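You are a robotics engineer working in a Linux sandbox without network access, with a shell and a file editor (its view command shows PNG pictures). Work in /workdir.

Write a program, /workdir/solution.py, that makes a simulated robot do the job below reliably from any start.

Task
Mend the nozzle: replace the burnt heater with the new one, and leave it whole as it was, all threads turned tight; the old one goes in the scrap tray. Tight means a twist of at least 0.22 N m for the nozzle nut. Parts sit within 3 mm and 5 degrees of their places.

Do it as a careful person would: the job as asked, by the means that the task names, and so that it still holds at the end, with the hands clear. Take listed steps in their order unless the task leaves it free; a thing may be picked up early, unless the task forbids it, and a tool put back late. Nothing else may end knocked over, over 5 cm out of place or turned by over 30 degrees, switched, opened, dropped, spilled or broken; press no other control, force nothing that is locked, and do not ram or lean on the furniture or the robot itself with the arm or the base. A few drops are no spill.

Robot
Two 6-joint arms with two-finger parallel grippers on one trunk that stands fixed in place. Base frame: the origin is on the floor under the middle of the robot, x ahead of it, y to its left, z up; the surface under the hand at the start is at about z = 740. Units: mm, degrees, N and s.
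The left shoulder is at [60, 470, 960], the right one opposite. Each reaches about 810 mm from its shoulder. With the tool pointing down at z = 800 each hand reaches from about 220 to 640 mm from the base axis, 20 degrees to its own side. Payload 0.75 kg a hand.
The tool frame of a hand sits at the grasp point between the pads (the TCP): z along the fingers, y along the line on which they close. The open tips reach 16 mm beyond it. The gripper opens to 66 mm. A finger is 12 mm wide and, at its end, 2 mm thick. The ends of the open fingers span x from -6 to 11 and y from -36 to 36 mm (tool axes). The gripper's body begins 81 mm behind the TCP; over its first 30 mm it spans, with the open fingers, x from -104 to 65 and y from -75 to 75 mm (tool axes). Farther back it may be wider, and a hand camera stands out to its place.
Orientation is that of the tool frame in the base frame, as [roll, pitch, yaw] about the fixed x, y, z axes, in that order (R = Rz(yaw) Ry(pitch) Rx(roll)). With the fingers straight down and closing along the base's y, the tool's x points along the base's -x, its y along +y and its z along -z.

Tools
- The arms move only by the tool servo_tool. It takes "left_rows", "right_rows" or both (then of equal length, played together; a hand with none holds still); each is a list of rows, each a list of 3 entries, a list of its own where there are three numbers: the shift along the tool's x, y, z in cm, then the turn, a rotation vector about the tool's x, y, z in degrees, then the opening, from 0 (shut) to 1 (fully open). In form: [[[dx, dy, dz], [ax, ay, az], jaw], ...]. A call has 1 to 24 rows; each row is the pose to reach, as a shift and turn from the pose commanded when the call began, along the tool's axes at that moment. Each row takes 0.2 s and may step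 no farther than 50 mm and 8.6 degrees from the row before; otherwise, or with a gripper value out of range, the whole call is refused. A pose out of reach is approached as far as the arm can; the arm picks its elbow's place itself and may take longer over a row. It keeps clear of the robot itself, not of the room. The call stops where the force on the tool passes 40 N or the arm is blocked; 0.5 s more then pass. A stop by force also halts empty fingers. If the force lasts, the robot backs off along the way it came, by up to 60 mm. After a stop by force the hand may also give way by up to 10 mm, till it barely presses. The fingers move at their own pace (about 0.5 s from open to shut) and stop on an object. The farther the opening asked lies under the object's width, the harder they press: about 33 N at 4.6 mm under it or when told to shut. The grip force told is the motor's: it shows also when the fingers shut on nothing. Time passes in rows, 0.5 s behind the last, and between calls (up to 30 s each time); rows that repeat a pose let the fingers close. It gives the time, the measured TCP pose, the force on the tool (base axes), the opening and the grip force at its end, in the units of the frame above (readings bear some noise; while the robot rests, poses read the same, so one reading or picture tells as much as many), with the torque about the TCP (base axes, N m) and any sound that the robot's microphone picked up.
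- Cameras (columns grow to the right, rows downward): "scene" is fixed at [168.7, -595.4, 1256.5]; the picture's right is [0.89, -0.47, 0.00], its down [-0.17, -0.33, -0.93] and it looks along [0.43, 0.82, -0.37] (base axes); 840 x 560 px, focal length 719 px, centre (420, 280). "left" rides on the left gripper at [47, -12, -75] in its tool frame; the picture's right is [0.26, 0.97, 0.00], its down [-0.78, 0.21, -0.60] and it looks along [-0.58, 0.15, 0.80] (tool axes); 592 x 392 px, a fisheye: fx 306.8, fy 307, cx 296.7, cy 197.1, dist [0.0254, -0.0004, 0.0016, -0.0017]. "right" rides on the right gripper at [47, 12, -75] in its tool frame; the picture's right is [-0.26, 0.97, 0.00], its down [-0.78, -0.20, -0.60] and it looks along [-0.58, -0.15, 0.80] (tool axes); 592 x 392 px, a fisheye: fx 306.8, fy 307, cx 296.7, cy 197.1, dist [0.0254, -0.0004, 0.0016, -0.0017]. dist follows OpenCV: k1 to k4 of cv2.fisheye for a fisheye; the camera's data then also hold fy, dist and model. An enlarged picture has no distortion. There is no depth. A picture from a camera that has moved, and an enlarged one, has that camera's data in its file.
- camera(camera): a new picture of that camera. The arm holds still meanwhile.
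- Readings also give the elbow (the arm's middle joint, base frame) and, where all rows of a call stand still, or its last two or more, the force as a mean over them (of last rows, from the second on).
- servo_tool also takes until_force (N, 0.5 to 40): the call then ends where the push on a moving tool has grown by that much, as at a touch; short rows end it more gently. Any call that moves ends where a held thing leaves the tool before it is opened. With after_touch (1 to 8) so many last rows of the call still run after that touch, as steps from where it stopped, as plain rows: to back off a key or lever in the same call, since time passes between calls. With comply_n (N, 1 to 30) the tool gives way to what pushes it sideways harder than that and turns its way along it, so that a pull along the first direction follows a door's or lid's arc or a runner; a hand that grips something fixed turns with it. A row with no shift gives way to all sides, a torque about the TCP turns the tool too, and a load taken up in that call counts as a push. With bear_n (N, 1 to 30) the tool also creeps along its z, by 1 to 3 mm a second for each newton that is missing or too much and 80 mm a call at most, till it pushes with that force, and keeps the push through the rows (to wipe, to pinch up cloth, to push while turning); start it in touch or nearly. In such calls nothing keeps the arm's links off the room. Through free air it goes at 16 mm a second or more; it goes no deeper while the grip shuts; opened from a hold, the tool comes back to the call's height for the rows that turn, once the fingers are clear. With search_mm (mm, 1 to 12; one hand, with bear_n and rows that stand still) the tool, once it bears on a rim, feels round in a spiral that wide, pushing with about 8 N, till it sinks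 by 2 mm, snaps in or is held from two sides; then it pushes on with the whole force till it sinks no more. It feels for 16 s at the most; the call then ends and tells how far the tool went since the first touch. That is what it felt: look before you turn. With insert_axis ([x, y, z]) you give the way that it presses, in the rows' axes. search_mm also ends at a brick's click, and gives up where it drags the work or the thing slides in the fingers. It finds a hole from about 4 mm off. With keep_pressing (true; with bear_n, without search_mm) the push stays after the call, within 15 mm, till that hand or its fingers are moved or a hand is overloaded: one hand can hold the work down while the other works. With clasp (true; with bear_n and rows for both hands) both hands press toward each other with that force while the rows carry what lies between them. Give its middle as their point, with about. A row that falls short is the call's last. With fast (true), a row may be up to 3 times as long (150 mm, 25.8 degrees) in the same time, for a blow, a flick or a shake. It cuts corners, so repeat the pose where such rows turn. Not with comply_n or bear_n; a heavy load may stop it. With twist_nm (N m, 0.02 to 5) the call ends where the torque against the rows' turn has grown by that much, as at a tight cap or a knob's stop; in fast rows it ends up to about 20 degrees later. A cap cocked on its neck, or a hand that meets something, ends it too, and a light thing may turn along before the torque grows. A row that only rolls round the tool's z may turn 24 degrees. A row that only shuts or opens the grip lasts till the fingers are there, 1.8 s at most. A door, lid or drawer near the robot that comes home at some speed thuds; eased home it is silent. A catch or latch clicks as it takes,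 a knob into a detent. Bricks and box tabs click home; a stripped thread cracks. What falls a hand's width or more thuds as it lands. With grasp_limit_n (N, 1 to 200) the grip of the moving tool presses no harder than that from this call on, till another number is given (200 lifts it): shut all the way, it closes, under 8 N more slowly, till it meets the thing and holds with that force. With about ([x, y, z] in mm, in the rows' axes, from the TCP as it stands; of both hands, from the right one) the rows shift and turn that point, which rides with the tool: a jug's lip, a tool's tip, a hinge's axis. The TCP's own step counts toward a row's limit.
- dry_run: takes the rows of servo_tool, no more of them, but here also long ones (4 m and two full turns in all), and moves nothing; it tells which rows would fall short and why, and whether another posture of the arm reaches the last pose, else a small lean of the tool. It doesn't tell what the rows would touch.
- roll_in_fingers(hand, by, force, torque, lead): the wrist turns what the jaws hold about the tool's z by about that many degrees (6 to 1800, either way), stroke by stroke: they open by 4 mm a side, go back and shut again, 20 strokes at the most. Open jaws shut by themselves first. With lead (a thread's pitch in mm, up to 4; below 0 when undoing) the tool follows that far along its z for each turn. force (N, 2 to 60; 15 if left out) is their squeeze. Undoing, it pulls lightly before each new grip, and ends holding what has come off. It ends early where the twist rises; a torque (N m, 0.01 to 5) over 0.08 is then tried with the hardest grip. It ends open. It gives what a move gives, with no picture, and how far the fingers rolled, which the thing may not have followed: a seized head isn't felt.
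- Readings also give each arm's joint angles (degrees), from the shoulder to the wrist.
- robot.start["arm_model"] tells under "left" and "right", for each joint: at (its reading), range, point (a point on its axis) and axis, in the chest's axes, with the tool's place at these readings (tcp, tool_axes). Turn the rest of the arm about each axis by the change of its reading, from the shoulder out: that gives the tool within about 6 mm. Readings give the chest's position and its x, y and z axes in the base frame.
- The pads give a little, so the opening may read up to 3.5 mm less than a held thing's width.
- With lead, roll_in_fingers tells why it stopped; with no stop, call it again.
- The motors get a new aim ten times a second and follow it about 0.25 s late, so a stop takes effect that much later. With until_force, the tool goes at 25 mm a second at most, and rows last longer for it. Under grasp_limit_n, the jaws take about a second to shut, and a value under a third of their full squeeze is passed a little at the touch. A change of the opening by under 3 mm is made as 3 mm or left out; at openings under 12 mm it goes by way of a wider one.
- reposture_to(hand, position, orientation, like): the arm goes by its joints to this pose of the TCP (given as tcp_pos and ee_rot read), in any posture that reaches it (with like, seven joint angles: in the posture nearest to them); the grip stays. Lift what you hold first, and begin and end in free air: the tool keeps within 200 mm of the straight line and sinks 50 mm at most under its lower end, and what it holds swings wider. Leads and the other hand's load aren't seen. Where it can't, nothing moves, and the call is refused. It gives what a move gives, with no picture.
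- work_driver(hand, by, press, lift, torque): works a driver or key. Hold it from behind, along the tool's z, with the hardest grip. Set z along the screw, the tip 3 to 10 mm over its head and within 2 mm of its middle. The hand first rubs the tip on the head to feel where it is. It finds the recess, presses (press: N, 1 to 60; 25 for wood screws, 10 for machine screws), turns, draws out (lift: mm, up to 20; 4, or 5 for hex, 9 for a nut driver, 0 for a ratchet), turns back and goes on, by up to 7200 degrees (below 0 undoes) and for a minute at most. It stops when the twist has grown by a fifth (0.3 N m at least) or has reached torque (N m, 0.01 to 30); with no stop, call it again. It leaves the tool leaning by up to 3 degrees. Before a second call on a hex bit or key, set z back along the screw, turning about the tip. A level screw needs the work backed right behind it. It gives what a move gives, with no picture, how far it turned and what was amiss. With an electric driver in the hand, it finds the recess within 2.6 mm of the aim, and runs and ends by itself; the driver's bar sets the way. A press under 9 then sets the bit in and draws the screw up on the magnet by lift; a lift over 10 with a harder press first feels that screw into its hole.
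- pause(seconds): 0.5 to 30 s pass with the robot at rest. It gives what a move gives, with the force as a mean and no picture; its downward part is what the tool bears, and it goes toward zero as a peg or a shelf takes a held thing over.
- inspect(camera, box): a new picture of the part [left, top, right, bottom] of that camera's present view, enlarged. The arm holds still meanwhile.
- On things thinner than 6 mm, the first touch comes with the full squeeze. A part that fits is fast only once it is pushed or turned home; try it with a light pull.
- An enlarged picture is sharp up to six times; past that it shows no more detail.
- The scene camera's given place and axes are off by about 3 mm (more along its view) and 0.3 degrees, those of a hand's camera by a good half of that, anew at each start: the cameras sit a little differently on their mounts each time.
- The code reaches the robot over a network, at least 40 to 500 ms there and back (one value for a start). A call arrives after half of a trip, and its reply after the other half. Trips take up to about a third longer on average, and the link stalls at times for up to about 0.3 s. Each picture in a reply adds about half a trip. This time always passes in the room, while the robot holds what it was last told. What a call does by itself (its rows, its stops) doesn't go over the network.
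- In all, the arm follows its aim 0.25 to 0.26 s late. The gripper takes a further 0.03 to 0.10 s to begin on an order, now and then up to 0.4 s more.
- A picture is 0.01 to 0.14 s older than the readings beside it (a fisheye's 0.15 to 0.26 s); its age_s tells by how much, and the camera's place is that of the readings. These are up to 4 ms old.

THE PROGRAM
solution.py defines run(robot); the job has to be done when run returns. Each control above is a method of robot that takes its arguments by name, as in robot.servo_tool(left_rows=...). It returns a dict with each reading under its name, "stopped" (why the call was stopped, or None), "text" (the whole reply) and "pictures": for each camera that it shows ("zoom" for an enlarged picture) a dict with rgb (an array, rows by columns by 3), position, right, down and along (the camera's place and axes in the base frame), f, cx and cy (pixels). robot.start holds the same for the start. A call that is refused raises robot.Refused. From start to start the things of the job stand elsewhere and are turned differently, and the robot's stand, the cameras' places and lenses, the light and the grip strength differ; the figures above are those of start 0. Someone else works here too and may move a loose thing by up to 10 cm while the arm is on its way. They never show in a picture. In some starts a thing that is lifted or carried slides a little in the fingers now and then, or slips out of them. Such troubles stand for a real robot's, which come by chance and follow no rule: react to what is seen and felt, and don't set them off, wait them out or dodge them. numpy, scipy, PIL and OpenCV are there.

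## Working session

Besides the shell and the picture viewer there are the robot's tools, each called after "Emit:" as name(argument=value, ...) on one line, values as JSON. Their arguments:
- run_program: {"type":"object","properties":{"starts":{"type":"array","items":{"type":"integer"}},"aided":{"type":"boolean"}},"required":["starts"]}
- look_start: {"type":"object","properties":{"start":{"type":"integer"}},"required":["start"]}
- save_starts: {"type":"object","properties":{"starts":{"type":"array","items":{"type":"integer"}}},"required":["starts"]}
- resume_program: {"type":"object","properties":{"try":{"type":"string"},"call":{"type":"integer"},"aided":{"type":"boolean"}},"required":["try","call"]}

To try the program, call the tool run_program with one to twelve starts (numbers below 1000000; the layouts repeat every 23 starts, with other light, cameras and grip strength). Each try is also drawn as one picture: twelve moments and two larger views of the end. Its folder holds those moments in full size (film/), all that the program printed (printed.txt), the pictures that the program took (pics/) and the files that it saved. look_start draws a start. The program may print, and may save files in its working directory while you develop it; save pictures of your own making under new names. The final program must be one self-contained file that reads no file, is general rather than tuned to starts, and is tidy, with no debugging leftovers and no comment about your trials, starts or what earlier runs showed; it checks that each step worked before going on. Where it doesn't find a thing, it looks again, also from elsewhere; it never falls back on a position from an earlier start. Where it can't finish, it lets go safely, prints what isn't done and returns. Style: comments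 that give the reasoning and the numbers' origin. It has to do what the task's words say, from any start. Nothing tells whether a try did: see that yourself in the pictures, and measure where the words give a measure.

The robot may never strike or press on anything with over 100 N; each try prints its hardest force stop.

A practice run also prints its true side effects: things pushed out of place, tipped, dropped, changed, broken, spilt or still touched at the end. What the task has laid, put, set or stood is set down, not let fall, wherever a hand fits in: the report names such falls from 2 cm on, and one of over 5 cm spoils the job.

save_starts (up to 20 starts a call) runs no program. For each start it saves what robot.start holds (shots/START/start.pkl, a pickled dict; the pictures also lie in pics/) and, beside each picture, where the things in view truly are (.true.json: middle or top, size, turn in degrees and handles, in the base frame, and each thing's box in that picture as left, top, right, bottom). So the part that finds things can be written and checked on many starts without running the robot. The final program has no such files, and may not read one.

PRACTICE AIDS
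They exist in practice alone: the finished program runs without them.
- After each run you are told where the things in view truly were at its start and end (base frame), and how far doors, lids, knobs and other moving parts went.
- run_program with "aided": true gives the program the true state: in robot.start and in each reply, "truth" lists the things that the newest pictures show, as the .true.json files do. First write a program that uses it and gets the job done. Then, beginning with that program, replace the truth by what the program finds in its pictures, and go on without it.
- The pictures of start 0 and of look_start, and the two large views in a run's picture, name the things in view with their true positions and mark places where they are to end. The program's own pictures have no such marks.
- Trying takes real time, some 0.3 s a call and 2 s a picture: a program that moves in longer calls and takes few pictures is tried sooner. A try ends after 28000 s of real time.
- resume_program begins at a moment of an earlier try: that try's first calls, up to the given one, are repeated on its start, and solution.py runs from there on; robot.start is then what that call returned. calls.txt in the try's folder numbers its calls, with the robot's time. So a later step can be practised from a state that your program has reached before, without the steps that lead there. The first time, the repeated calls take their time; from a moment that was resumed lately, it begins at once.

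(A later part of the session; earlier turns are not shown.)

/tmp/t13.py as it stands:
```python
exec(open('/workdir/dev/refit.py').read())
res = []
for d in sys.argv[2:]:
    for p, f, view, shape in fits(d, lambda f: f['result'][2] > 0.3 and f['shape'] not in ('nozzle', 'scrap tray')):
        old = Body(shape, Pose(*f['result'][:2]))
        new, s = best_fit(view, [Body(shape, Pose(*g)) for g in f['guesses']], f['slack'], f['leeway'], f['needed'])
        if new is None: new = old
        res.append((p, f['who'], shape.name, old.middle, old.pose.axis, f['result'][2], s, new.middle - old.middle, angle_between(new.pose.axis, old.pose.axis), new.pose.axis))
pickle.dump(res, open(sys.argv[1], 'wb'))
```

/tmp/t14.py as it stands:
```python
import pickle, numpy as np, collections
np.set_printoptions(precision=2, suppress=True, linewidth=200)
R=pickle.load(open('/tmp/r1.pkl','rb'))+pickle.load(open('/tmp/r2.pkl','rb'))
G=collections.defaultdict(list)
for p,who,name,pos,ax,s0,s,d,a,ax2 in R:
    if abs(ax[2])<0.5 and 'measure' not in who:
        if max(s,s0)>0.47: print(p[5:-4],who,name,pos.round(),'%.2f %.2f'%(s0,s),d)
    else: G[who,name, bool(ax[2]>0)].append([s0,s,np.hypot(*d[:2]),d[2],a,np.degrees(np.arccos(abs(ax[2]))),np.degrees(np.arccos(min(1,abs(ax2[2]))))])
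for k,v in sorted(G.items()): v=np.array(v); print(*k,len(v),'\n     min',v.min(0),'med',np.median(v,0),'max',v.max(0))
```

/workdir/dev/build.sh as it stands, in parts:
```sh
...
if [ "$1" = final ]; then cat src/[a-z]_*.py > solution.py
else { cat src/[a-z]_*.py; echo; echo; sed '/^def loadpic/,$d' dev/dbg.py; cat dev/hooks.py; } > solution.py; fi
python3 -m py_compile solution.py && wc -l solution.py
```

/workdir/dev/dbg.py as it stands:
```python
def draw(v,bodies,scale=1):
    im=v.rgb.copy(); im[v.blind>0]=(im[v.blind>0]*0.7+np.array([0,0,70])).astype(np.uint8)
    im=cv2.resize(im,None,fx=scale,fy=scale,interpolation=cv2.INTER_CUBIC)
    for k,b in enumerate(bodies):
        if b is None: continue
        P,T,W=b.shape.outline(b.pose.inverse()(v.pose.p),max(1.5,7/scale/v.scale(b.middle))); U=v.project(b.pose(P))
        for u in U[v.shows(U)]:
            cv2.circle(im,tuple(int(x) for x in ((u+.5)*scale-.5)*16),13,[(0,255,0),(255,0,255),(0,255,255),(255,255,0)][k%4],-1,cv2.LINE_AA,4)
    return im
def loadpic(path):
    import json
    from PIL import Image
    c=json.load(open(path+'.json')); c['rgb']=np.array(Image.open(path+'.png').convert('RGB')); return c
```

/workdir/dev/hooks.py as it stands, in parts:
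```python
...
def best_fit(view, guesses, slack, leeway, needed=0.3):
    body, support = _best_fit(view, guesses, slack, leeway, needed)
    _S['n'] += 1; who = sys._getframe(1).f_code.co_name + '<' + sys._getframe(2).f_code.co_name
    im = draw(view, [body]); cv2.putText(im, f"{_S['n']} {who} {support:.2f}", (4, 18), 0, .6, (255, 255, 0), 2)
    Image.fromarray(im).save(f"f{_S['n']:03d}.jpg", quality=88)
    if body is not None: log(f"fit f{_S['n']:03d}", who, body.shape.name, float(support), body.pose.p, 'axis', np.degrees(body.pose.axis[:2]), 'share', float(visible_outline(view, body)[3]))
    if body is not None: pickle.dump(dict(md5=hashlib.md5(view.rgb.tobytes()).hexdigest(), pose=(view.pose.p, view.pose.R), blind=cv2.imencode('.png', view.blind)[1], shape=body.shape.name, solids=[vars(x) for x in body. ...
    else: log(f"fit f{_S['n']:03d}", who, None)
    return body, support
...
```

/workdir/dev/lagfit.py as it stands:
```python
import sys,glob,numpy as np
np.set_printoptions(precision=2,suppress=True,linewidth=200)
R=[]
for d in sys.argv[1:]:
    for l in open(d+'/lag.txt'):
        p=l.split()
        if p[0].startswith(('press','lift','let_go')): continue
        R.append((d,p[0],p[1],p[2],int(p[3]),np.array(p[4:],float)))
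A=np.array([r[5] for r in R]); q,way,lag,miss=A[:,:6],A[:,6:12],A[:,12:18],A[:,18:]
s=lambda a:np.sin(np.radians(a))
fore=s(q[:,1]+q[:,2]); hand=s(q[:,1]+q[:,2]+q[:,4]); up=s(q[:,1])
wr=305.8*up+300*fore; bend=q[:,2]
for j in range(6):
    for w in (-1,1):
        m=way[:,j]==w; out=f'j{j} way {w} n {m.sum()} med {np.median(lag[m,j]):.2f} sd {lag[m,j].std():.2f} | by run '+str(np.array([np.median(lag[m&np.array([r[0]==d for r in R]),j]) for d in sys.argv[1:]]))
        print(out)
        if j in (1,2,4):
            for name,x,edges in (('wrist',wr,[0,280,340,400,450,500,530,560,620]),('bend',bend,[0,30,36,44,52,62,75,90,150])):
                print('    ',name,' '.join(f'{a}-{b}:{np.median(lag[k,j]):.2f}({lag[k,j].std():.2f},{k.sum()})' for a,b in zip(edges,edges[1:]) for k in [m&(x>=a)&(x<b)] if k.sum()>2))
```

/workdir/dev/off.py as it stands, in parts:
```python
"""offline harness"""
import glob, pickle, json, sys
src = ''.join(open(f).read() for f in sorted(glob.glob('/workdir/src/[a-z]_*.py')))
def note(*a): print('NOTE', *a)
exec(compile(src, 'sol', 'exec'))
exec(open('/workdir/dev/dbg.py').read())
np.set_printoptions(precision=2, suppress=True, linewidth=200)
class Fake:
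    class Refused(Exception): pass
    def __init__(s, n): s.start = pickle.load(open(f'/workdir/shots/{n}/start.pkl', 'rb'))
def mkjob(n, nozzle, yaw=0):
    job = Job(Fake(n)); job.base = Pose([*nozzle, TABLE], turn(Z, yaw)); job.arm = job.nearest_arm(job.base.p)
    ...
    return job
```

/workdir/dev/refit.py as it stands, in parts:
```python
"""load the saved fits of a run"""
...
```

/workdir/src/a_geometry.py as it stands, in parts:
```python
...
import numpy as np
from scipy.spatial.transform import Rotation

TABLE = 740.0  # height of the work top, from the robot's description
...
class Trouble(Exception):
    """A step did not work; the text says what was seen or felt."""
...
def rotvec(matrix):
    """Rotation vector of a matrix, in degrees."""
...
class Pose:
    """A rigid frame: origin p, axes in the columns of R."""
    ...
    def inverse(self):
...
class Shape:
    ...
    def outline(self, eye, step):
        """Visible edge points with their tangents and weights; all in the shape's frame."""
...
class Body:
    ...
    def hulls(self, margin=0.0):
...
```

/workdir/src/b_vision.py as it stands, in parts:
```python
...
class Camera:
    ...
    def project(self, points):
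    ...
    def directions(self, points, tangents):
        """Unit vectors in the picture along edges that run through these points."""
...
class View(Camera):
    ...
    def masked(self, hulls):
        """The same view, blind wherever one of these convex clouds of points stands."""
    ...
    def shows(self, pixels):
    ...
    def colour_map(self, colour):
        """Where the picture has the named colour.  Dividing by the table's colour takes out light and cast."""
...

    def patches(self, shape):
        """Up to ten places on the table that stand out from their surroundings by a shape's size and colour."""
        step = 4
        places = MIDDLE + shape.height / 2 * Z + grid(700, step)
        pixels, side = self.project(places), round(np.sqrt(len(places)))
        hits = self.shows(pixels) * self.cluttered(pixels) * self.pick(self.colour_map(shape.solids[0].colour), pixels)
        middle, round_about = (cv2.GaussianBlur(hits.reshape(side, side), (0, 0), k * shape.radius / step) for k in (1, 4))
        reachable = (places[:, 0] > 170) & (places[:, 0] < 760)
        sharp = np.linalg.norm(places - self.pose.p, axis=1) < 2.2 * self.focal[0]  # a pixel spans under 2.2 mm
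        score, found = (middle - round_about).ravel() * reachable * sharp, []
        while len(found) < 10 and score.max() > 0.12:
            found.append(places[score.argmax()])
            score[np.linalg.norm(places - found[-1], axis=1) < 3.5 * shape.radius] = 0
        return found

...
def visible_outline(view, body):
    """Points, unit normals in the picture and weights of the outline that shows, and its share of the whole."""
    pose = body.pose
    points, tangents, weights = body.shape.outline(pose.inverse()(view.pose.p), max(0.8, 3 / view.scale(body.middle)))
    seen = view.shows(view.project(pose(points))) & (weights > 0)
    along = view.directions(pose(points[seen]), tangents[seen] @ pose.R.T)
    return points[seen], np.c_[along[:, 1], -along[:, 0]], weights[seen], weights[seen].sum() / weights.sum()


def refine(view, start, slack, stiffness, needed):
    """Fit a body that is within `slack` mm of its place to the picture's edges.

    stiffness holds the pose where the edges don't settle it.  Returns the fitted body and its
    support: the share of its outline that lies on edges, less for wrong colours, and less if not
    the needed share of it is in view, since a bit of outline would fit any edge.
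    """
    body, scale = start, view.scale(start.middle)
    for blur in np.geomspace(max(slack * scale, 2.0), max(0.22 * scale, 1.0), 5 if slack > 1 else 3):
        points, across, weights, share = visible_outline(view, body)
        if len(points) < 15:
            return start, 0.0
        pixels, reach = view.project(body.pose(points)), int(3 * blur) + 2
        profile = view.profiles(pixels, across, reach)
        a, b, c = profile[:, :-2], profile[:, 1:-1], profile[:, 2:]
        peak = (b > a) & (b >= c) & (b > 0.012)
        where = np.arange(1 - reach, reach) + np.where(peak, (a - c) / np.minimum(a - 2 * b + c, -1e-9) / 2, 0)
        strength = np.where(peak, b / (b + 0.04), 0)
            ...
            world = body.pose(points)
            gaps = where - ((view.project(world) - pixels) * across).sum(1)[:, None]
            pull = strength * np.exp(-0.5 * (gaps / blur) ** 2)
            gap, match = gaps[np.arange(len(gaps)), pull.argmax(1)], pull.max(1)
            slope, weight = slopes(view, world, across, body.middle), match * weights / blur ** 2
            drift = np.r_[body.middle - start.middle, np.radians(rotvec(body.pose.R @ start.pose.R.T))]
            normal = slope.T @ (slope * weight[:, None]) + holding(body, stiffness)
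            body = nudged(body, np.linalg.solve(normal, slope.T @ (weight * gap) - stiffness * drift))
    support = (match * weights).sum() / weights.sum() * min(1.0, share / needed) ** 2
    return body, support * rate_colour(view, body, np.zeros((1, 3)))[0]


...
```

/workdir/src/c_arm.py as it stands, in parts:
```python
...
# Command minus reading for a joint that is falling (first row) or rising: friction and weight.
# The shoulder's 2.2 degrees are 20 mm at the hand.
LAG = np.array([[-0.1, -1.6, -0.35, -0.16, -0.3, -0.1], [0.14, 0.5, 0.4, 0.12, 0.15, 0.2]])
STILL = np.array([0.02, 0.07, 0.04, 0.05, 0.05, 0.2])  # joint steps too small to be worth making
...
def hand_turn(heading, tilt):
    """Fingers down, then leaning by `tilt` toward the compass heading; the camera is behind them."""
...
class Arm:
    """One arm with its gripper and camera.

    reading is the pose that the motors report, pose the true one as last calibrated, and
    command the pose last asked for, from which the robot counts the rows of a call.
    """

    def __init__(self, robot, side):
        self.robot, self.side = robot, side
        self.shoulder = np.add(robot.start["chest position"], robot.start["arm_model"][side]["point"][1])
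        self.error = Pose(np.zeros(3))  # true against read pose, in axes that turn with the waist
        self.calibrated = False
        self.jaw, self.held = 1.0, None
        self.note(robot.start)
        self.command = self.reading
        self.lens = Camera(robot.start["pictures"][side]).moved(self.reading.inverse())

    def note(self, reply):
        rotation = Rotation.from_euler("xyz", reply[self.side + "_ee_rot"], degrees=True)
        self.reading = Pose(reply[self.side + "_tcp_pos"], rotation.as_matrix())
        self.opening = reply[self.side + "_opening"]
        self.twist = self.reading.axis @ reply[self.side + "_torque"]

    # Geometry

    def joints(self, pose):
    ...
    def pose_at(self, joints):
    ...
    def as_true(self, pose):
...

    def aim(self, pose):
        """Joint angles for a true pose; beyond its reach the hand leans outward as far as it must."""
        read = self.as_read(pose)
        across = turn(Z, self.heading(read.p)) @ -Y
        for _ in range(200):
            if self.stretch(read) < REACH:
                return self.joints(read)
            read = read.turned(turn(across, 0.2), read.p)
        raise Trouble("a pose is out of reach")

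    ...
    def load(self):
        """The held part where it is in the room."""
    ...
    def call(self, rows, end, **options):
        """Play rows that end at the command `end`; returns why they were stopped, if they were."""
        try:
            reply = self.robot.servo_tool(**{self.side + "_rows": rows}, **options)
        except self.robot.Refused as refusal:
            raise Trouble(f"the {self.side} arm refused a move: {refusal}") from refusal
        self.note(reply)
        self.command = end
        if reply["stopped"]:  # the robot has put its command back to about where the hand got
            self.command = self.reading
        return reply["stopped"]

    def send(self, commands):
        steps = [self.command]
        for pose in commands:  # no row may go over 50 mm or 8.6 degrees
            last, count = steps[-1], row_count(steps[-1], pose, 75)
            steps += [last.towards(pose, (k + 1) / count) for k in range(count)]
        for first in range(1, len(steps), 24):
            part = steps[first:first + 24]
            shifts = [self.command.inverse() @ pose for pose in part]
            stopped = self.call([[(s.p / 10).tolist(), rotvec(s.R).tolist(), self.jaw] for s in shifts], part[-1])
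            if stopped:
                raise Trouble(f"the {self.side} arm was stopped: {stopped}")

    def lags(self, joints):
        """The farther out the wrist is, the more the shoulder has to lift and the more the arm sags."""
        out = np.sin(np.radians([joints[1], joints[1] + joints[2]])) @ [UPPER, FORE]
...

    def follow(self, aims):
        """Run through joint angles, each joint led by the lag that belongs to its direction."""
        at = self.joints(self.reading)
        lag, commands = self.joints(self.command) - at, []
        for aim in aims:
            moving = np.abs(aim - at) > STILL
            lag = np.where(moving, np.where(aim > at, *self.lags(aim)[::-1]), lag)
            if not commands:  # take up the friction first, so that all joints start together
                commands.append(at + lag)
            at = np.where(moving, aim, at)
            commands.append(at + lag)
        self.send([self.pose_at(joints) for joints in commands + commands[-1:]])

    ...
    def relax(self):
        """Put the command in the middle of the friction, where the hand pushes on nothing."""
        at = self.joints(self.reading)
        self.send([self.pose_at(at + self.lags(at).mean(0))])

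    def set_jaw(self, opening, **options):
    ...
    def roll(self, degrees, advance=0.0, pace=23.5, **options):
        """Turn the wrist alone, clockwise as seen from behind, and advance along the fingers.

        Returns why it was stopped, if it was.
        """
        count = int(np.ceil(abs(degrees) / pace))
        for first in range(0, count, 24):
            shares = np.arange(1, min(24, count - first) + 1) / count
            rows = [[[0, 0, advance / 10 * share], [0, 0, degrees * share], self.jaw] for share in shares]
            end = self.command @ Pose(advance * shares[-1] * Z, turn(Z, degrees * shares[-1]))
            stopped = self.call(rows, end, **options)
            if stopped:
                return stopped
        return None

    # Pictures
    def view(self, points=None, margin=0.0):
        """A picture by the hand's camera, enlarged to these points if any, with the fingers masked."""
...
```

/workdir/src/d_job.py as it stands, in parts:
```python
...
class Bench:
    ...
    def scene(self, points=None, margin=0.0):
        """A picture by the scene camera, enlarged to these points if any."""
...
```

```bash
cd /workdir; grep -h "scrap tray" runs/016_start*/log.txt runs/015_start*/log.txt | grep confirm -c; for d in runs/016_start* runs/015_start*; do echo $d; grep "scrap tray" $d/log.txt | cut -c1-150 | grep "examine"; done
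```

```text
0
runs/016_start11
[13s #7] fit f003 sight<examine scrap tray 0.48 [ 560.79 -186.57  730.1 ] axis [-0.06  0.89] share 1.00
[424s #157] fit f036 sight<examine scrap tray 0.78 [ 558.46 -141.37  739.49] axis [-2.59 -2.22] share 0.67
[442s #165] fit f038 sight<examine scrap tray 0.73 [ 555.97 -143.71  740.81] axis [0.82 0.06] share 0.95
runs/016_start12
[12s #7] fit f003 sight<examine scrap tray 0.60 [567.5  -91.81 721.3 ] axis [0.2  0.77] share 1.00
[320s #141] fit f033 sight<examine scrap tray 0.68 [557.2  -41.25 706.4 ] axis [-1.93 -1.63] share 0.74
[334s #149] fit f035 sight<examine scrap tray 0.60 [574.85 -48.47 708.59] axis [-5.12 -5.69] share 0.95
runs/016_start15
[12s #7] fit f003 sight<examine scrap tray 0.69 [ 571.68 -114.45  728.2 ] axis [-0.17 -0.42] share 1.00
[341s #137] fit f037 sight<examine scrap tray 0.79 [ 556.91 -144.13  738.84] axis [-0.26  0.87] share 0.55
[355s #145] fit f039 sight<examine scrap tray 0.72 [ 558.41 -145.39  738.35] axis [-0.2   0.43] share 0.95
runs/016_start16
[12s #7] fit f003 sight<examine scrap tray 0.68 [576.68 -63.62 718.28] axis [-0.11 -0.15] share 1.00
[410s #198] fit f060 sight<examine scrap tray 0.64 [565.63 -21.35 717.21] axis [-1.41 -1.49] share 0.46
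[423s #206] fit f062 sight<examine scrap tray 0.64 [580.11 -39.35 731.74] axis [-3.02 -2.58] share 0.78
runs/016_start18
[12s #7] fit f003 sight<examine scrap tray 0.71 [582.71 -25.34 727.47] axis [0.28 0.04] share 1.00
[307s #130] fit f036 sight<examine scrap tray 0.71 [564.78 -38.97 742.63] axis [ 0.02 -3.26] share 0.64
[322s #138] fit f038 sight<examine scrap tray 0.68 [566.6  -44.83 734.76] axis [-1.68 -0.54] share 0.93
runs/016_start19
[12s #7] fit f003 sight<examine scrap tray 0.70 [578.02 -34.27 733.98] axis [ 0.14 -0.42] share 1.00
[252s #111] fit f032 sight<examine scrap tray 0.77 [563.13 -38.62 741.37] axis [-0.6  -0.21] share 0.65
[264s #119] fit f034 sight<examine scrap tray 0.65 [564.78 -41.02 740.53] axis [-0.89 -0.9 ] share 0.91
runs/016_start2
[12s #7] fit f003 sight<examine scrap tray 0.65 [ 573.87 -360.91  730.51] axis [-0.06 -0.05] share 1.00
[317s #131] fit f030 sight<examine scrap tray 0.82 [ 563.14 -341.59  738.63] axis [0.24 0.27] share 0.58
[331s #139] fit f032 sight<examine scrap tray 0.78 [ 562.86 -341.72  738.62] axis [0.67 0.04] share 0.86
runs/016_start7
[12s #7] fit f003 sight<examine scrap tray 0.70 [ 578.53 -408.29  730.57] axis [-0.23  0.09] share 1.00
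[278s #113] fit f028 sight<examine scrap tray 0.85 [ 564.23 -386.06  738.58] axis [-0.01  1.08] share 0.63
[293s #121] fit f030 sight<examine scrap tray 0.78 [ 565.88 -386.72  738.48] axis [0.6  0.04] share 0.86
runs/015_start1
[13s #7] fit f003 sight<examine scrap tray 0.65 [ 562.56 -106.6   718.89] axis [-0.01  0.04] share 1.00
[426s #160] fit f037 sight<examine scrap tray 0.65 [ 553.7  -126.41  711.43] axis [-0.54  0.27] share 0.65
[442s #168] fit f039 sight<examine scrap tray 0.68 [ 561.08 -139.31  702.38] axis [ 1.48 -0.42] share 0.95
runs/015_start10
[12s #7] fit f003 sight<examine scrap tray 0.58 [613.09 -89.33 738.03] axis [-0.23  0.33] share 1.00
[344s #139] fit f037 sight<examine scrap tray 0.77 [612.49 -86.5  738.37] axis [ 0.61 -1.24] share 0.78
[358s #147] fit f039 sight<examine scrap tray 0.73 [611.95 -86.76 739.23] axis [1.6 0.1] share 0.98
runs/015_start11
[13s #7] fit f003 sight<examine scrap tray 0.48 [ 560.79 -186.56  730.1 ] axis [-0.06  0.89] share 1.00
[375s #136] fit f033 sight<examine scrap tray 0.77 [ 553.8  -139.48  739.25] axis [-0.14  1.72] share 0.66
[392s #144] fit f035 sight<examine scrap tray 0.71 [ 556.76 -143.2   739.53] axis [-0.73  0.26] share 0.97
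runs/015_start4
[13s #7] fit f003 sight<examine scrap tray 0.69 [575.24 -21.65 728.48] axis [-0.09 -0.48] share 1.00
[338s #137] fit f037 sight<examine scrap tray 0.77 [559.05 -40.83 738.01] axis [-0.36  0.01] share 0.70
[353s #145] fit f039 sight<examine scrap tray 0.73 [558.82 -41.82 739.47] axis [ 1.36 -0.36] share 0.98
runs/015_start6
[12s #7] fit f003 sight<examine scrap tray 0.74 [ 567.11 -113.77  727.17] axis [ 0.33 -0.15] share 1.00
[376s #169] fit f054 sight<examine scrap tray 0.80 [ 559.98 -139.25  739.11] axis [ 0.39 -0.36] share 0.59
[391s #177] fit f056 sight<examine scrap tray 0.70 [ 562.34 -140.05  740.32] axis [ 1.6  -0.15] share 0.97
runs/015_start7
[12s #7] fit f003 sight<examine scrap tray 0.70 [ 578.53 -408.29  730.57] axis [-0.23  0.09] share 1.00
[272s #109] fit f028 sight<examine scrap tray 0.85 [ 564.05 -386.34  738.69] axis [0.07 1.3 ] share 0.64
[286s #117] fit f030 sight<examine scrap tray 0.79 [ 566.2  -386.76  738.48] axis [ 0.61 -0.08] share 0.86
runs/015_start8
[13s #7] fit f003 sight<examine scrap tray 0.77 [ 577.84 -326.96  730.93] axis [-0.11 -0.38] share 1.00
[341s #130] fit f029 sight<examine scrap tray 0.71 [ 559.83 -338.73  739.23] axis [ 0.03 -0.55] share 0.71
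[357s #138] fit f031 sight<examine scrap tray 0.75 [ 561.43 -338.53  738.95] axis [-0.63 -1.75] share 0.88
runs/015_start9
[12s #7] fit f003 sight<examine scrap tray 0.69 [ 568.83 -117.    728.61] axis [ 0.07 -0.26] share 1.00
[320s #144] fit f037 sight<examine scrap tray 0.81 [ 558.73 -140.74  739.1 ] axis [-0.28  0.48] share 0.57
[333s #152] fit f039 sight<examine scrap tray 0.75 [ 559.64 -140.93  738.56] axis [-0.03  0.15] share 0.96
```

```bash
cd /workdir; cat > /tmp/t17.py <<'EOF'
exec(open('/workdir/dev/off.py').read())
job = mkjob(7, (490,-150)); arm = job.arms[1]
G = [Pose([330, -200, 900], hand_turn(40, 0)), Pose([400, -200, 850], hand_turn(40, 10)), Pose([400, -200, 820], hand_turn(40, 10)), Pose([330, -200, 900], hand_turn(40, 0))]
out = collections.defaultdict(list); k = 0
import re
for l in open('runs/018_start7/printed.txt'):
    m = re.match(r'(.*) miss \[(.*)\] \[(.*)\]', l)
    if not m: continue
    g = G[k % 4]; k += 1
    p, r = np.array(m[2].split(), float), np.array(m[3].split(), float)
    got = Pose(g.p - p, Rotation.from_rotvec(-r, degrees=True).as_matrix() @ g.R)
    out[m[1]].append(arm.joints(g) - arm.joints(got))
for n, v in out.items(): print(n, np.mean(v, 0), np.std(v, 0))
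EOF
python3 /tmp/t17.py; python3 dev/lagfit.py runs/016_start{11,12,15,18,19,2} | cut -c1-260; python3 - <<'EOF'
import json,glob
t=json.load(open(glob.glob('/workdir/shots/0/pics/*scene.true.json')[0]))
t=t['things'] if isinstance(t,dict) else t
for x in t: print({k:v for k,v in x.items() if k!='box'})
EOF
```

```text
plain [ 0.05 -0.01  0.09 -0.17 -0.11  0.12] [0.04 0.07 0.08 0.16 0.07 0.25]
repo [-0.01 -0.61 -0.26 -0.   -0.05  0.03] [0.05 0.09 0.13 0.13 0.12 0.14]
repo down [-0.   -0.68 -0.2  -0.05 -0.13  0.12] [0.12 0.16 0.1  0.17 0.18 0.25]
short, repo [-0.04 -0.73 -0.14  0.04 -0.13 -0.15] [0.12 0.12 0.2  0.22 0.18 0.24]
force [-0.21  0.12 -0.03 -0.04 -0.22  0.23] [0.06 0.05 0.12 0.16 0.05 0.06]
j0 way -1 n 364 med -0.09 sd 0.27 | by run [-0.09 -0.05 -0.08 -0.07 -0.15 -0.05]
j0 way 1 n 343 med 0.13 sd 0.12 | by run [0.09 0.17 0.14 0.11 0.07 0.16]
j1 way -1 n 71 med -1.21 sd 0.75 | by run [-1.   -1.08 -1.08 -1.55 -1.4  -1.12]
     wrist 280-340:-0.85(0.64,34) 340-400:-1.07(0.25,9) 400-450:-2.05(0.20,5) 450-500:-1.30(0.47,8) 500-530:-2.05(0.36,6) 560-620:-2.27(0.42,7)
     bend 0-30:-1.85(0.49,9) 52-62:-1.60(0.49,11) 75-90:-1.01(0.69,48)
j1 way 1 n 656 med 0.38 sd 0.33 | by run [0.67 0.43 0.39 0.34 0.28 0.22]
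     wrist 280-340:0.67(0.21,27) 340-400:0.61(0.22,69) 400-450:0.32(0.28,90) 450-500:0.41(0.29,82) 500-530:0.36(0.26,223) 530-560:0.36(0.54,16) 560-620:0.14(0.38,147)
     bend 0-30:0.63(0.65,13) 30-36:0.10(0.37,116) 36-44:0.36(0.30,26) 44-52:0.25(0.26,16) 52-62:0.36(0.28,171) 62-75:0.48(0.27,100) 75-90:0.30(0.26,122) 90-150:0.60(0.23,92)
j2 way -1 n 124 med -0.40 sd 0.35 | by run [-0.34 -0.49 -0.29 -0.45 -0.45 -0.46]
     wrist 280-340:-0.52(0.20,9) 340-400:-0.32(0.18,29) 400-450:-0.44(0.31,9) 450-500:-0.58(0.30,17) 500-530:-0.31(0.30,34) 530-560:-0.74(0.41,10) 560-620:-0.23(0.49,16)
     bend 0-30:-0.49(0.69,14) 36-44:-0.34(0.24,9) 44-52:-0.49(0.35,8) 52-62:-0.39(0.33,29) 62-75:-0.41(0.28,14) 75-90:-0.48(0.25,20) 90-150:-0.31(0.17,28)
j2 way 1 n 602 med 0.43 sd 0.42 | by run [0.25 0.36 0.44 0.62 0.49 0.45]
     wrist 280-340:0.27(0.49,50) 340-400:0.36(0.19,48) 400-450:0.41(0.25,86) 450-500:0.40(0.34,73) 500-530:0.45(0.35,195) 530-560:0.28(0.44,8) 560-620:0.73(0.55,140)
     bend 0-30:0.63(0.36,11) 30-36:0.78(0.57,114) 36-44:0.40(0.49,17) 44-52:0.30(0.37,8) 52-62:0.43(0.38,153) 62-75:0.41(0.29,89) 75-90:0.39(0.36,147) 90-150:0.36(0.19,63)
j3 way -1 n 329 med -0.20 sd 0.35 | by run [-0.1  -0.21 -0.21 -0.25  0.2  -0.17]
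j3 way 1 n 332 med 0.04 sd 0.45 | by run [ 0.09 -0.19 -0.08 -0.17  0.33 -0.06]
j4 way -1 n 635 med -0.32 sd 0.30 | by run [-0.15 -0.26 -0.46 -0.31 -0.39 -0.34]
     wrist 280-340:-0.20(0.29,36) 340-400:-0.27(0.23,58) 400-450:-0.36(0.27,92) 450-500:-0.25(0.31,76) 500-530:-0.32(0.26,209) 530-560:-0.26(0.42,12) 560-620:-0.40(0.36,150)
     bend 0-30:-0.35(0.46,15) 30-36:-0.44(0.37,114) 36-44:-0.33(0.28,24) 44-52:-0.36(0.21,10) 52-62:-0.31(0.28,160) 62-75:-0.26(0.26,97) 75-90:-0.34(0.29,126) 90-150:-0.27(0.24,89)
j4 way 1 n 93 med 0.26 sd 0.30 | by run [0.22 0.42 0.27 0.23 0.2  0.21]
     wrist 280-340:0.30(0.16,23) 340-400:0.24(0.21,20) 400-450:0.34(0.38,4) 450-500:0.27(0.31,14) 500-530:0.01(0.30,20) 530-560:0.33(0.30,6) 560-620:-0.02(0.33,6)
     bend 0-30:0.06(0.42,9) 36-44:0.13(0.22,3) 44-52:0.10(0.32,6) 52-62:0.16(0.31,22) 62-75:0.04(0.37,6) 75-90:0.30(0.19,42) 90-150:-0.04(0.16,3)
j5 way -1 n 278 med -0.12 sd 0.52 | by run [-0.13  0.08  0.02 -0.09 -0.27 -0.12]
j5 way 1 n 277 med 0.30 sd 0.77 | by run [0.25 0.31 0.43 0.3  0.06 0.22]
{'name': 'insulating ring', 'centre': [490.0, 200.0, 787.0], 'size': [44.0, 44.0, 10.0], 'yaw': -90.0, 'tilt': 0, 'foot_top_z': [782.0, 792.0]}
{'name': 'new heater', 'centre': [617.0, 241.0, 771.0], 'size': [30.0, 30.0, 62.0], 'yaw': 145.0, 'tilt': 0, 'foot_top_z': [740.0, 802.0]}
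{'name': 'cover tube', 'centre': [490.0, 200.0, 825.0], 'size': [38.0, 38.0, 67.0], 'yaw': -90.0, 'tilt': 0, 'foot_top_z': [792.0, 859.0]}
{'name': 'copper tip', 'centre': [490.0, 200.0, 877.0], 'size': [17.0, 17.0, 36.0], 'yaw': -90.0, 'tilt': 0, 'foot_top_z': [859.0, 895.0]}
{'name': 'nozzle nut', 'centre': [490.0, 200.0, 872.0], 'size': [34.0, 34.0, 25.0], 'yaw': -90.0, 'tilt': 0, 'foot_top_z': [859.0, 884.0]}
{'name': 'scrap', 'top': [560.0, -40.0, 744.0], 'size': [154.0, 114.0], 'yaw': -90.0}
{'name': 'geared core', 'centre': [360.0, 580.0, 780.0], 'size': [39.0, 40.0, 80.0], 'yaw': -81.0, 'tilt': 0, 'foot_top_z': [740.0, 820.0]}
{'name': 'scrap tray', 'centre': [560.0, -40.0, 757.0], 'size': [160.0, 120.0, 35.0], 'yaw': -90.0, 'tilt': 0, 'foot_top_z': [740.0, 775.0]}
{'name': 'tip holder', 'centre': [570.0, 570.0, 751.0], 'size': [60.0, 50.0, 22.0], 'yaw': -90.0, 'tilt': 0, 'foot_top_z': [740.0, 762.0]}
```

```bash
cd /workdir; cp -r src /tmp/src_016; python3 - <<'EOF'
import re
def sub(path, old, new, count=1):
    s = open(path).read()
    assert s.count(old) >= 1, (path, old)
    assert count != 1 or s.count(old) == 1, (path, old, s.count(old))
    open(path, 'w').write(s.replace(old, new))

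c = 'src/c_arm.py'
sub(c, """# The shoulder's 2.2 degrees are 20 mm at the hand.
LAG = np.array([[-0.1, -1.6, -0.35, -0.16, -0.3, -0.1], [0.14, 0.5, 0.4, 0.12, 0.15, 0.2]])""",
"""# The shoulder's 2.1 degrees between the two are 20 mm at the hand.
LAG = np.array([[-0.1, -2.25, -0.55, -0.16, -0.4, -0.1], [0.14, -0.17, 0.2, 0.12, 0.05, 0.2]])""")
sub(c, """    command the pose last asked for, from which the robot counts the rows of a call.
    \"\"\"
""", """    command the pose last asked for, from which the robot counts the rows of a call.  The robot
    doesn't tell its command, so that is only an estimate while the arm is not in_step.
    \"\"\"
""")
sub(c, """        self.note(robot.start)
        self.command = self.reading
""", """        self.barred = []  # poses on the way to which the arm was stopped
        self.note(robot.start)
        self.command, self.in_step = self.neutral(), False
""")
sub(c, """        self.twist = self.reading.axis @ reply[self.side + "_torque"]
""", """        self.twist = self.reading.axis @ reply[self.side + "_torque"]
        self.posture = list(reply[self.side + "_joint angles"])
""")
sub(c, """    def aim(self, pose):
        \"\"\"Joint angles for a true pose;""", """    def shuns(self, pose):
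        return any(np.linalg.norm(pose.p - other.p) < 90 and np.linalg.norm(rotvec(pose.R @ other.R.T)) < 8
                   for other in self.barred)

    def aim(self, pose):
        \"\"\"Joint angles for a true pose;""")
sub(c, """        self.command = end
        if reply["stopped"]:  # the robot has put its command back to about where the hand got
            self.command = self.reading
        return reply["stopped"]
""", """        self.command = end
        stopped = reply["stopped"] or next((line for line in reply["text"].splitlines() if "out of reach" in line), None)
        if stopped:  # the robot has put its command back to about where the hand got
            self.command, self.in_step = self.neutral(), False
        return stopped

    def get_in_step(self):
        \"\"\"Ask outright for the pose that the hand is at, so that the robot's command is known again.\"\"\"
        pose = self.neutral()
        angles = Rotation.from_matrix(pose.R).as_euler("xyz", degrees=True)
        with contextlib.suppress(self.robot.Refused):  # too near to things; the estimate must do till later
            reply = self.robot.reposture_to(hand=self.side, position=pose.p.tolist(), orientation=angles.tolist(),
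                                            like=self.posture)
            self.note(reply)
            self.command, self.in_step = pose, not reply["stopped"]
""")
sub(c, """            if stopped:
                raise Trouble(f"the {self.side} arm was stopped: {stopped}")
""", """            if stopped:
                if "held thing" not in stopped:
                    self.barred.append(self.as_true(commands[-1]))
                raise Trouble(f"the {self.side} arm did not get there ({stopped})")
""")
sub(c, """    def follow(self, aims):""", """    def neutral(self):
        \"\"\"The command in the middle of the friction, at which the hand stays and pushes on nothing.\"\"\"
        at = self.joints(self.reading)
        return self.pose_at(at + self.lags(at).mean(0))

    def follow(self, aims):""")
sub(c, """        \"\"\"Put the command in the middle of the friction, where the hand pushes on nothing.\"\"\"
        at = self.joints(self.reading)
        self.send([self.pose_at(at + self.lags(at).mean(0))])
""", """        self.send([self.neutral()])
""")
sub(c, """            stopped = self.call(rows, end, **options)
            if stopped:
                return stopped
""", """            stopped = self.call(rows, end, **options)
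            if stopped:  # at a twist, the robot puts back only the roll of its command
                self.command = self.pose_at([*self.joints(end)[:5], self.joints(self.reading)[5]])
                return stopped
""")

b = 'src/b_vision.py'
sub(b, """    \"\"\"Points, unit normals in the picture and weights of the outline that shows, and its share of the whole.\"\"\"
    pose = body.pose
    points, tangents, weights = body.shape.outline(pose.inverse()(view.pose.p), max(0.8, 3 / view.scale(body.middle)))
    seen = view.shows(view.project(pose(points))) & (weights > 0)
    along = view.directions(pose(points[seen]), tangents[seen] @ pose.R.T)
    return points[seen], np.c_[along[:, 1], -along[:, 0]], weights[seen], weights[seen].sum() / weights.sum()
""", """    \"\"\"The outline that shows: its points, their unit normals in the picture, weights, and shares of the whole.

    Rims that are seen edge on crowd together in the picture; their shares are less by as much.
    \"\"\"
    pose, scale = body.pose, view.scale(body.middle)
    points, tangents, weights = body.shape.outline(pose.inverse()(view.pose.p), max(0.8, 3 / scale))
    pixels = view.project(pose(points))
    seen = view.shows(pixels) & (weights > 0)
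    shares = weights / KDTree(pixels).query_ball_point(pixels, max(1.5 * scale, 4), return_length=True)
    along = view.directions(pose(points[seen]), tangents[seen] @ pose.R.T)
    return points[seen], np.c_[along[:, 1], -along[:, 0]], weights[seen], shares[seen] / shares.sum()
""")
sub(b, """        points, across, weights, share = visible_outline(view, body)""", """        points, across, weights, shares = visible_outline(view, body)""")
sub(b, """    support = (match * weights).sum() / weights.sum() * min(1.0, share / needed) ** 2""",
"""    support = np.average(match, weights=shares) * min(1.0, shares.sum() / needed) ** 2""")
sub(b, """    def patches(self, shape):""", """    def table_round(self, body):
        \"\"\"The share of a body's surroundings that has the table's colour.\"\"\"
        ring = self.masked(body.hulls(20)).blind > self.masked(body.hulls(6)).blind
        return self.colour_map("table")[ring].sum() / max(ring.sum(), 1)

    def patches(self, shape):""")
sub('src/a_geometry.py', "from scipy.spatial.transform import Rotation\n", "from scipy.spatial import KDTree\nfrom scipy.spatial.transform import Rotation\n")
sub('dev/hooks.py', "float(visible_outline(view, body)[3])", "float(visible_outline(view, body)[3].sum())")
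EOF
(python3 /tmp/t13.py /tmp/r1.pkl runs/016_start{7,16,2,11} & python3 /tmp/t13.py /tmp/r2.pkl runs/016_start{12,15,18} runs/015_start{8,10}; wait); python3 /tmp/t14.py
```

```text
016_start7/f054 sight<search cover tube [357. 282. 759.] 0.48 0.27 [ 7.06 21.74 -0.02]
016_start7/f061 sight<search cover tube [ 299. -104.  758.] 0.58 0.58 [ 0.43  0.23 -1.35]
016_start7/f062 sight<examine cover tube [ 300. -104.  756.] 0.60 0.61 [ 0.12 -0.16 -0.17]
016_start7/f063 examine<search cover tube [ 299. -104.  758.] 0.52 0.56 [ 1.74 -2.57 -2.71]
016_start7/f066 sight<search cover tube [357. 282. 759.] 0.48 0.28 [ 7.7  21.73  0.03]
016_start7/f076 sight<examine cover tube [ 299. -111.  763.] 0.72 0.71 [ 0. -0. -0.]
016_start7/f077 examine<confirm cover tube [ 299. -111.  763.] 0.54 0.44 [-0.    0.01  0.  ]
016_start7/f078 sight<examine cover tube [ 300. -111.  763.] 0.75 0.74 [-0. -0. -0.]
016_start7/f079 examine<confirm cover tube [ 300. -111.  763.] 0.54 0.47 [-0. -0.  0.]
016_start7/f083 sight<search cover tube [ 297. -110.  759.] 0.64 0.64 [ 0.  0. -0.]
016_start7/f084 sight<examine cover tube [ 297. -111.  758.] 0.61 0.63 [-0.3   0.13  0.4 ]
016_start7/f090 sight<examine cover tube [673.   8. 741.] 0.57 0.51 [ 0.04  0.   -0.02]
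016_start7/f091 examine<search cover tube [674.   9. 740.] 0.50 0.51 [18.29  0.99 -8.48]
016_start7/f100 sight<examine cover tube [ 287. -117.  761.] 0.69 0.50 [-0.  0.  0.]
016_start7/f101 examine<confirm cover tube [ 287. -116.  761.] 0.53 0.43 [-0.  0.  0.]
016_start7/f111 sight<search cover tube [ 299. -108.  755.] 0.66 0.65 [ 0.  0. -0.]
016_start7/f112 sight<examine cover tube [ 299. -108.  755.] 0.62 0.62 [-0.07 -0.01  0.07]
016_start7/f113 examine<search cover tube [ 299. -107.  755.] 0.50 0.55 [-0.02 -0.    0.02]
016_start7/f117 examine<search cover tube [ 701. -209.  741.] 0.43 0.52 [ 9.14 -3.91 -3.24]
016_start7/f119 sight<search cover tube [622.   3. 759.] 0.46 0.47 [ 0.05 -0.22 -0.01]
016_start7/f120 sight<examine cover tube [666.  15. 747.] 0.54 0.50 [-4.69 -1.29 -5.4 ]
016_start7/f121 examine<search cover tube [686.  19. 738.] 0.53 0.52 [-8.23 -0.64 -3.8 ]
016_start7/f122 sight<examine cover tube [ 294. -111.  767.] 0.69 0.70 [0.   0.01 0.01]
016_start7/f123 examine<confirm cover tube [ 294. -111.  767.] 0.48 0.43 [-0.  0.  0.]
016_start7/f124 sight<examine cover tube [ 290. -111.  769.] 0.73 0.73 [-0.01 -0.02 -0.02]
016_start7/f125 examine<confirm cover tube [ 290. -110.  769.] 0.53 0.50 [-0.11 -0.24 -0.26]
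016_start7/f126 sight<examine cover tube [ 296. -105.  762.] 0.68 0.69 [ 0. -0. -0.]
016_start7/f128 sight<examine cover tube [ 298. -103.  763.] 0.71 0.73 [-0. -0. -0.]
016_start7/f129 examine<confirm cover tube [ 298. -102.  763.] 0.50 0.46 [-0.01  0.01  0.01]
016_start7/f131 sight<search cover tube [ 680. -164.  759.] 0.55 0.35 [ 96.13 -60.65   0.41]
016_start7/f134 sight<search cover tube [ 782. -167.  759.] 0.54 0.44 [ 86.46 -46.33  -0.41]
016_start7/f139 sight<examine cover tube [625.  74. 758.] 0.47 0.46 [  8.44   3.13 -10.34]
016_start7/f148 sight<examine cover tube [651. -86. 751.] 0.45 0.48 [29.96  2.73 -9.11]
016_start7/f149 examine<search cover tube [655. -86. 751.] 0.49 0.50 [ 0.12  0.01 -0.04]
016_start16/f042 sight<examine burnt heater [481. 121. 718.] 0.46 0.50 [-1.2   1.17  2.75]
016_start16/f043 sight<search burnt heater [447. 226. 755.] 0.55 0.61 [ 0.02 -0.01 -0.05]
016_start16/f044 sight<examine burnt heater [452. 226. 744.] 0.60 0.51 [-11.96   1.32  23.01]
016_start16/f046 sight<search burnt heater [265. 202. 757.] 0.63 0.66 [-0.02  0.07  0.35]
016_start16/f047 sight<examine burnt heater [265. 202. 758.] 0.66 0.67 [ 0.91 -1.8  -3.6 ]
016_start16/f054 sight<search burnt heater [440. 226. 756.] 0.56 0.61 [ 0.17 -0.07 -0.29]
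016_start16/f055 sight<examine burnt heater [443. 227. 762.] 0.60 0.51 [ 3.4  -0.38 -6.5 ]
016_start16/f056 sight<examine burnt heater [268. 209. 752.] 0.66 0.67 [-0.    0.01 -0.03]
016_start16/f057 sight<examine burnt heater [270. 210. 753.] 0.71 0.72 [-0.01  0.03 -0.1 ]
016_start2/f062 sight<search cover tube [ 819. -168.  760.] 0.52 0.53 [ 0.01 -0.04  0.03]
016_start2/f063 sight<examine cover tube [ 843. -165.  744.] 0.58 0.44 [-18.33  -4.04   4.61]
016_start2/f064 examine<search cover tube [ 839. -166.  746.] 0.57 0.45 [ 0.09  0.02 -0.07]
016_start2/f068 sight<search cover tube [ 795. -173.  759.] 0.51 0.54 [-1.98 -0.71  1.69]
016_start15/f004 sight<search new heater [567. 471. 755.] 0.55 0.55 [-0.19 -6.31  1.62]
016_start15/f005 sight<examine new heater [557. 437. 764.] 0.42 0.48 [ 3.45 13.79 -3.72]
016_start15/f006 sight<search new heater [566. 470. 755.] 0.53 0.53 [ -0.93 -11.71   3.23]
016_start15/f007 sight<examine new heater [558. 437. 764.] 0.42 0.50 [ 3.09 10.59 -2.85]
015_start8/f078 sight<examine nozzle nut [ 832. -105.  752.] 0.61 0.57 [ 34.95  11.28 -49.32]
015_start10/f004 sight<search new heater [631. 505. 755.] 0.49 0.48 [ -0.1  -16.88   0.09]
015_start10/f006 sight<search new heater [632. 488. 755.] 0.49 0.49 [-0.43 -0.3   0.16]
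examine<confirm cover tube False 18 
     min [ 0.33  0.33  0.1  -5.52  0.02  0.19  0.08] med [ 0.4   0.38  1.16 -1.61  0.28  0.55  0.45] max [0.43 0.42 4.34 5.37 0.96 1.01 1.03]
examine<confirm nozzle nut False 26 
     min [ 0.53  0.52  0.01 -2.19  0.    0.13  0.05] med [ 0.58  0.56  0.52 -0.65  0.23  0.86  0.65] max [0.61 0.61 1.73 0.84 5.02 4.83 2.5 ]
examine<search cover tube False 1 
     min [ 0.53  0.39  0.   -0.05  0.    0.22  0.22] med [ 0.53  0.39  0.   -0.05  0.    0.22  0.22] max [ 0.53  0.39  0.   -0.05  0.    0.22  0.22]
examine<search nozzle nut False 1 
     min [ 0.64  0.53  0.82 -4.78  9.84 11.95  2.26] med [ 0.64  0.53  0.82 -4.78  9.84 11.95  2.26] max [ 0.64  0.53  0.82 -4.78  9.84 11.95  2.26]
find_on_post<locate cover tube True 1 
     min [0.67 0.65 0.   0.   0.   0.4  0.4 ] med [0.67 0.65 0.   0.   0.   0.4  0.4 ] max [0.67 0.65 0.   0.   0.   0.4  0.4 ]
find_on_post<nut_height nozzle nut True 44 
     min [ 0.65  0.67  0.   -1.5   0.    0.2   0.19] med [ 0.7   0.71  0.01 -0.    0.02  0.44  0.33] max [0.74 0.76 1.05 0.13 2.87 2.87 1.65]
find_on_post<thread_on cover tube True 8 
     min [ 0.56  0.55  0.   -0.    0.    0.06  0.06] med [0.62 0.59 0.   0.   0.   0.31 0.31] max [0.65 0.63 0.02 0.04 0.01 0.82 0.82]
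find_on_post<thread_on new heater True 9 
     min [ 0.53  0.51  0.   -0.02  0.    0.12  0.13] med [0.55 0.53 0.01 0.   0.   0.18 0.18] max [0.59 0.57 0.27 0.42 0.07 0.26 0.26]
find_on_post<thread_on nozzle nut True 8 
     min [ 0.66  0.65  0.   -0.2   0.    0.17  0.17] med [ 0.68  0.67  0.   -0.    0.    0.25  0.26] max [0.72 0.71 0.31 0.31 0.74 0.32 0.56]
measure_load<measure_load burnt heater False 1 
     min [ 0.82  0.82  0.   -0.    0.   89.15 89.15] med [ 0.82  0.82  0.   -0.    0.   89.15 89.15] max [ 0.82  0.82  0.   -0.    0.   89.15 89.15]
measure_load<measure_load burnt heater True 28 
     min [ 0.69  0.7   0.   -0.05  0.    0.15  0.17] med [0.76 0.76 0.02 0.   0.02 0.59 0.56] max [0.82 0.84 0.37 0.26 0.41 1.19 1.21]
measure_load<measure_load cover tube True 52 
     min [ 0.35  0.37  0.   -0.83  0.    0.12  0.12] med [ 0.77  0.77  0.   -0.    0.    0.46  0.46] max [ 0.85  0.86  5.42  0.13  6.68 11.55  5.26]
measure_load<measure_load new heater True 44 
     min [ 0.62  0.63  0.   -0.71  0.    0.03  0.05] med [ 0.75  0.76  0.02 -0.01  0.01  0.43  0.44] max [0.83 0.83 2.   0.06 4.38 3.06 2.45]
measure_load<measure_load nozzle nut True 52 
     min [ 0.66  0.66  0.   -0.99  0.    0.02  0.02] med [ 0.74  0.72  0.11 -0.09  0.85  0.47  0.7 ] max [0.79 0.77 0.99 0.04 1.1  4.82 3.97]
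sight<examine burnt heater True 24 
     min [ 0.56  0.56  0.02 -1.14  0.01  0.03  0.09] med [0.63 0.65 0.25 0.16 0.16 0.34 0.35] max [0.71 0.71 0.85 1.   0.68 3.5  3.49]
sight<examine cover tube True 28 
     min [ 0.55  0.59  0.   -3.    0.    0.08  0.1 ] med [ 0.62  0.65  1.14 -1.65  0.27  0.49  0.36] max [ 0.71  0.71  2.06 -0.01  0.52  0.98  1.02]
sight<examine new heater True 43 
     min [ 0.57  0.59  0.   -5.6   0.01  0.05  0.01] med [ 0.68  0.69  1.52 -0.93  0.21  0.39  0.35] max [0.75 0.74 5.23 0.08 1.76 1.94 2.17]
sight<examine nozzle nut True 27 
     min [ 0.61  0.64  0.06 -2.61  0.03  0.06  0.07] med [ 0.68  0.69  0.26 -0.06  0.44  0.82  0.7 ] max [0.74 0.74 1.77 0.4  4.92 7.09 4.68]
sight<search burnt heater True 1 
     min [0.31 0.26 4.78 0.35 0.02 0.02 0.01] med [0.31 0.26 4.78 0.35 0.02 0.02 0.01] max [0.31 0.26 4.78 0.35 0.02 0.02 0.01]
sight<search cover tube True 1 
     min [ 0.66  0.61  0.02 -0.11  0.    0.06  0.05] med [ 0.66  0.61  0.02 -0.11  0.    0.06  0.05] max [ 0.66  0.61  0.02 -0.11  0.    0.06  0.05]
sight<search new heater True 13 
     min [ 0.66  0.62  0.13 -5.92  0.    0.01  0.  ] med [ 0.71  0.7   1.79 -1.26  0.02  0.04  0.04] max [ 0.76  0.78 11.04 -0.04  0.52  0.3   0.35]
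sight<search nozzle nut True 1 
     min [ 0.6   0.59  0.29 -1.52  0.02  0.04  0.06] med [ 0.6   0.59  0.29 -1.52  0.02  0.04  0.06] max [ 0.6   0.59  0.29 -1.52  0.02  0.04  0.06]
```

```bash
cd /workdir; sed "s/f\['shape'\] not in ('nozzle', 'scrap tray')/f['shape'] in ('nozzle', 'scrap tray')/" /tmp/t13.py > /tmp/t13n.py; (python3 /tmp/t13n.py /tmp/r1.pkl runs/016_start{7,16,2,11} & python3 /tmp/t13n.py /tmp/r2.pkl runs/016_start{12,15,18} runs/015_start{8,10}; wait); python3 /tmp/t14.py; python3 - <<'EOF'
import pickle, numpy as np
np.set_printoptions(precision=2, suppress=True, linewidth=200)
R=pickle.load(open('/tmp/r1.pkl','rb'))+pickle.load(open('/tmp/r2.pkl','rb'))
for p,who,name,pos,ax,s0,s,d,a,ax2 in R:
    if name=='nozzle' and (np.linalg.norm(d)>0.6 or s<0.55): print(p,who,'%.2f %.2f'%(s0,s),d,'%.2f'%a)
EOF
```

```text
find_nozzle<survey nozzle True 9 
     min [ 0.66  0.68  0.   -1.56  0.    0.01  0.01] med [0.73 0.74 0.   0.   0.   0.03 0.03] max [0.78 0.8  4.42 0.   0.01 0.12 0.12]
sight<calibrate nozzle True 227 
     min [ 0.55  0.54  0.   -0.31  0.    0.    0.  ] med [0.71 0.72 0.   0.   0.   0.21 0.2 ] max [0.79 0.8  1.61 1.37 0.89 6.43 6.43]
sight<examine scrap tray True 27 
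     min [ 0.48  0.55  0.   -6.91  0.    0.08  0.08] med [0.71 0.71 0.   0.   0.   0.82 0.9 ] max [ 0.85  0.84 13.52  0.96  5.53  7.68  7.68]
sight<search scrap tray True 9 
     min [ 0.49  0.5   0.   -0.58  0.    0.08  0.08] med [0.64 0.64 0.   0.   0.   0.25 0.3 ] max [0.77 0.77 1.57 0.16 0.08 0.45 0.45]
runs/016_start2/f082.pkl sight<calibrate 0.68 0.69 [-0.03 -0.21  1.37] 0.41
runs/016_start18/f001.pkl find_nozzle<survey 0.68 0.72 [ 3.18  3.08 -1.56] 0.01
runs/015_start8/f096.pkl sight<calibrate 0.62 0.62 [-1.6  -0.18  0.27] 0.89
runs/015_start10/f057.pkl sight<calibrate 0.56 0.54 [ 0.53 -0.26  0.27] 0.58
runs/015_start10/f082.pkl sight<calibrate 0.61 0.61 [1.24 0.02 0.22] 0.35
```

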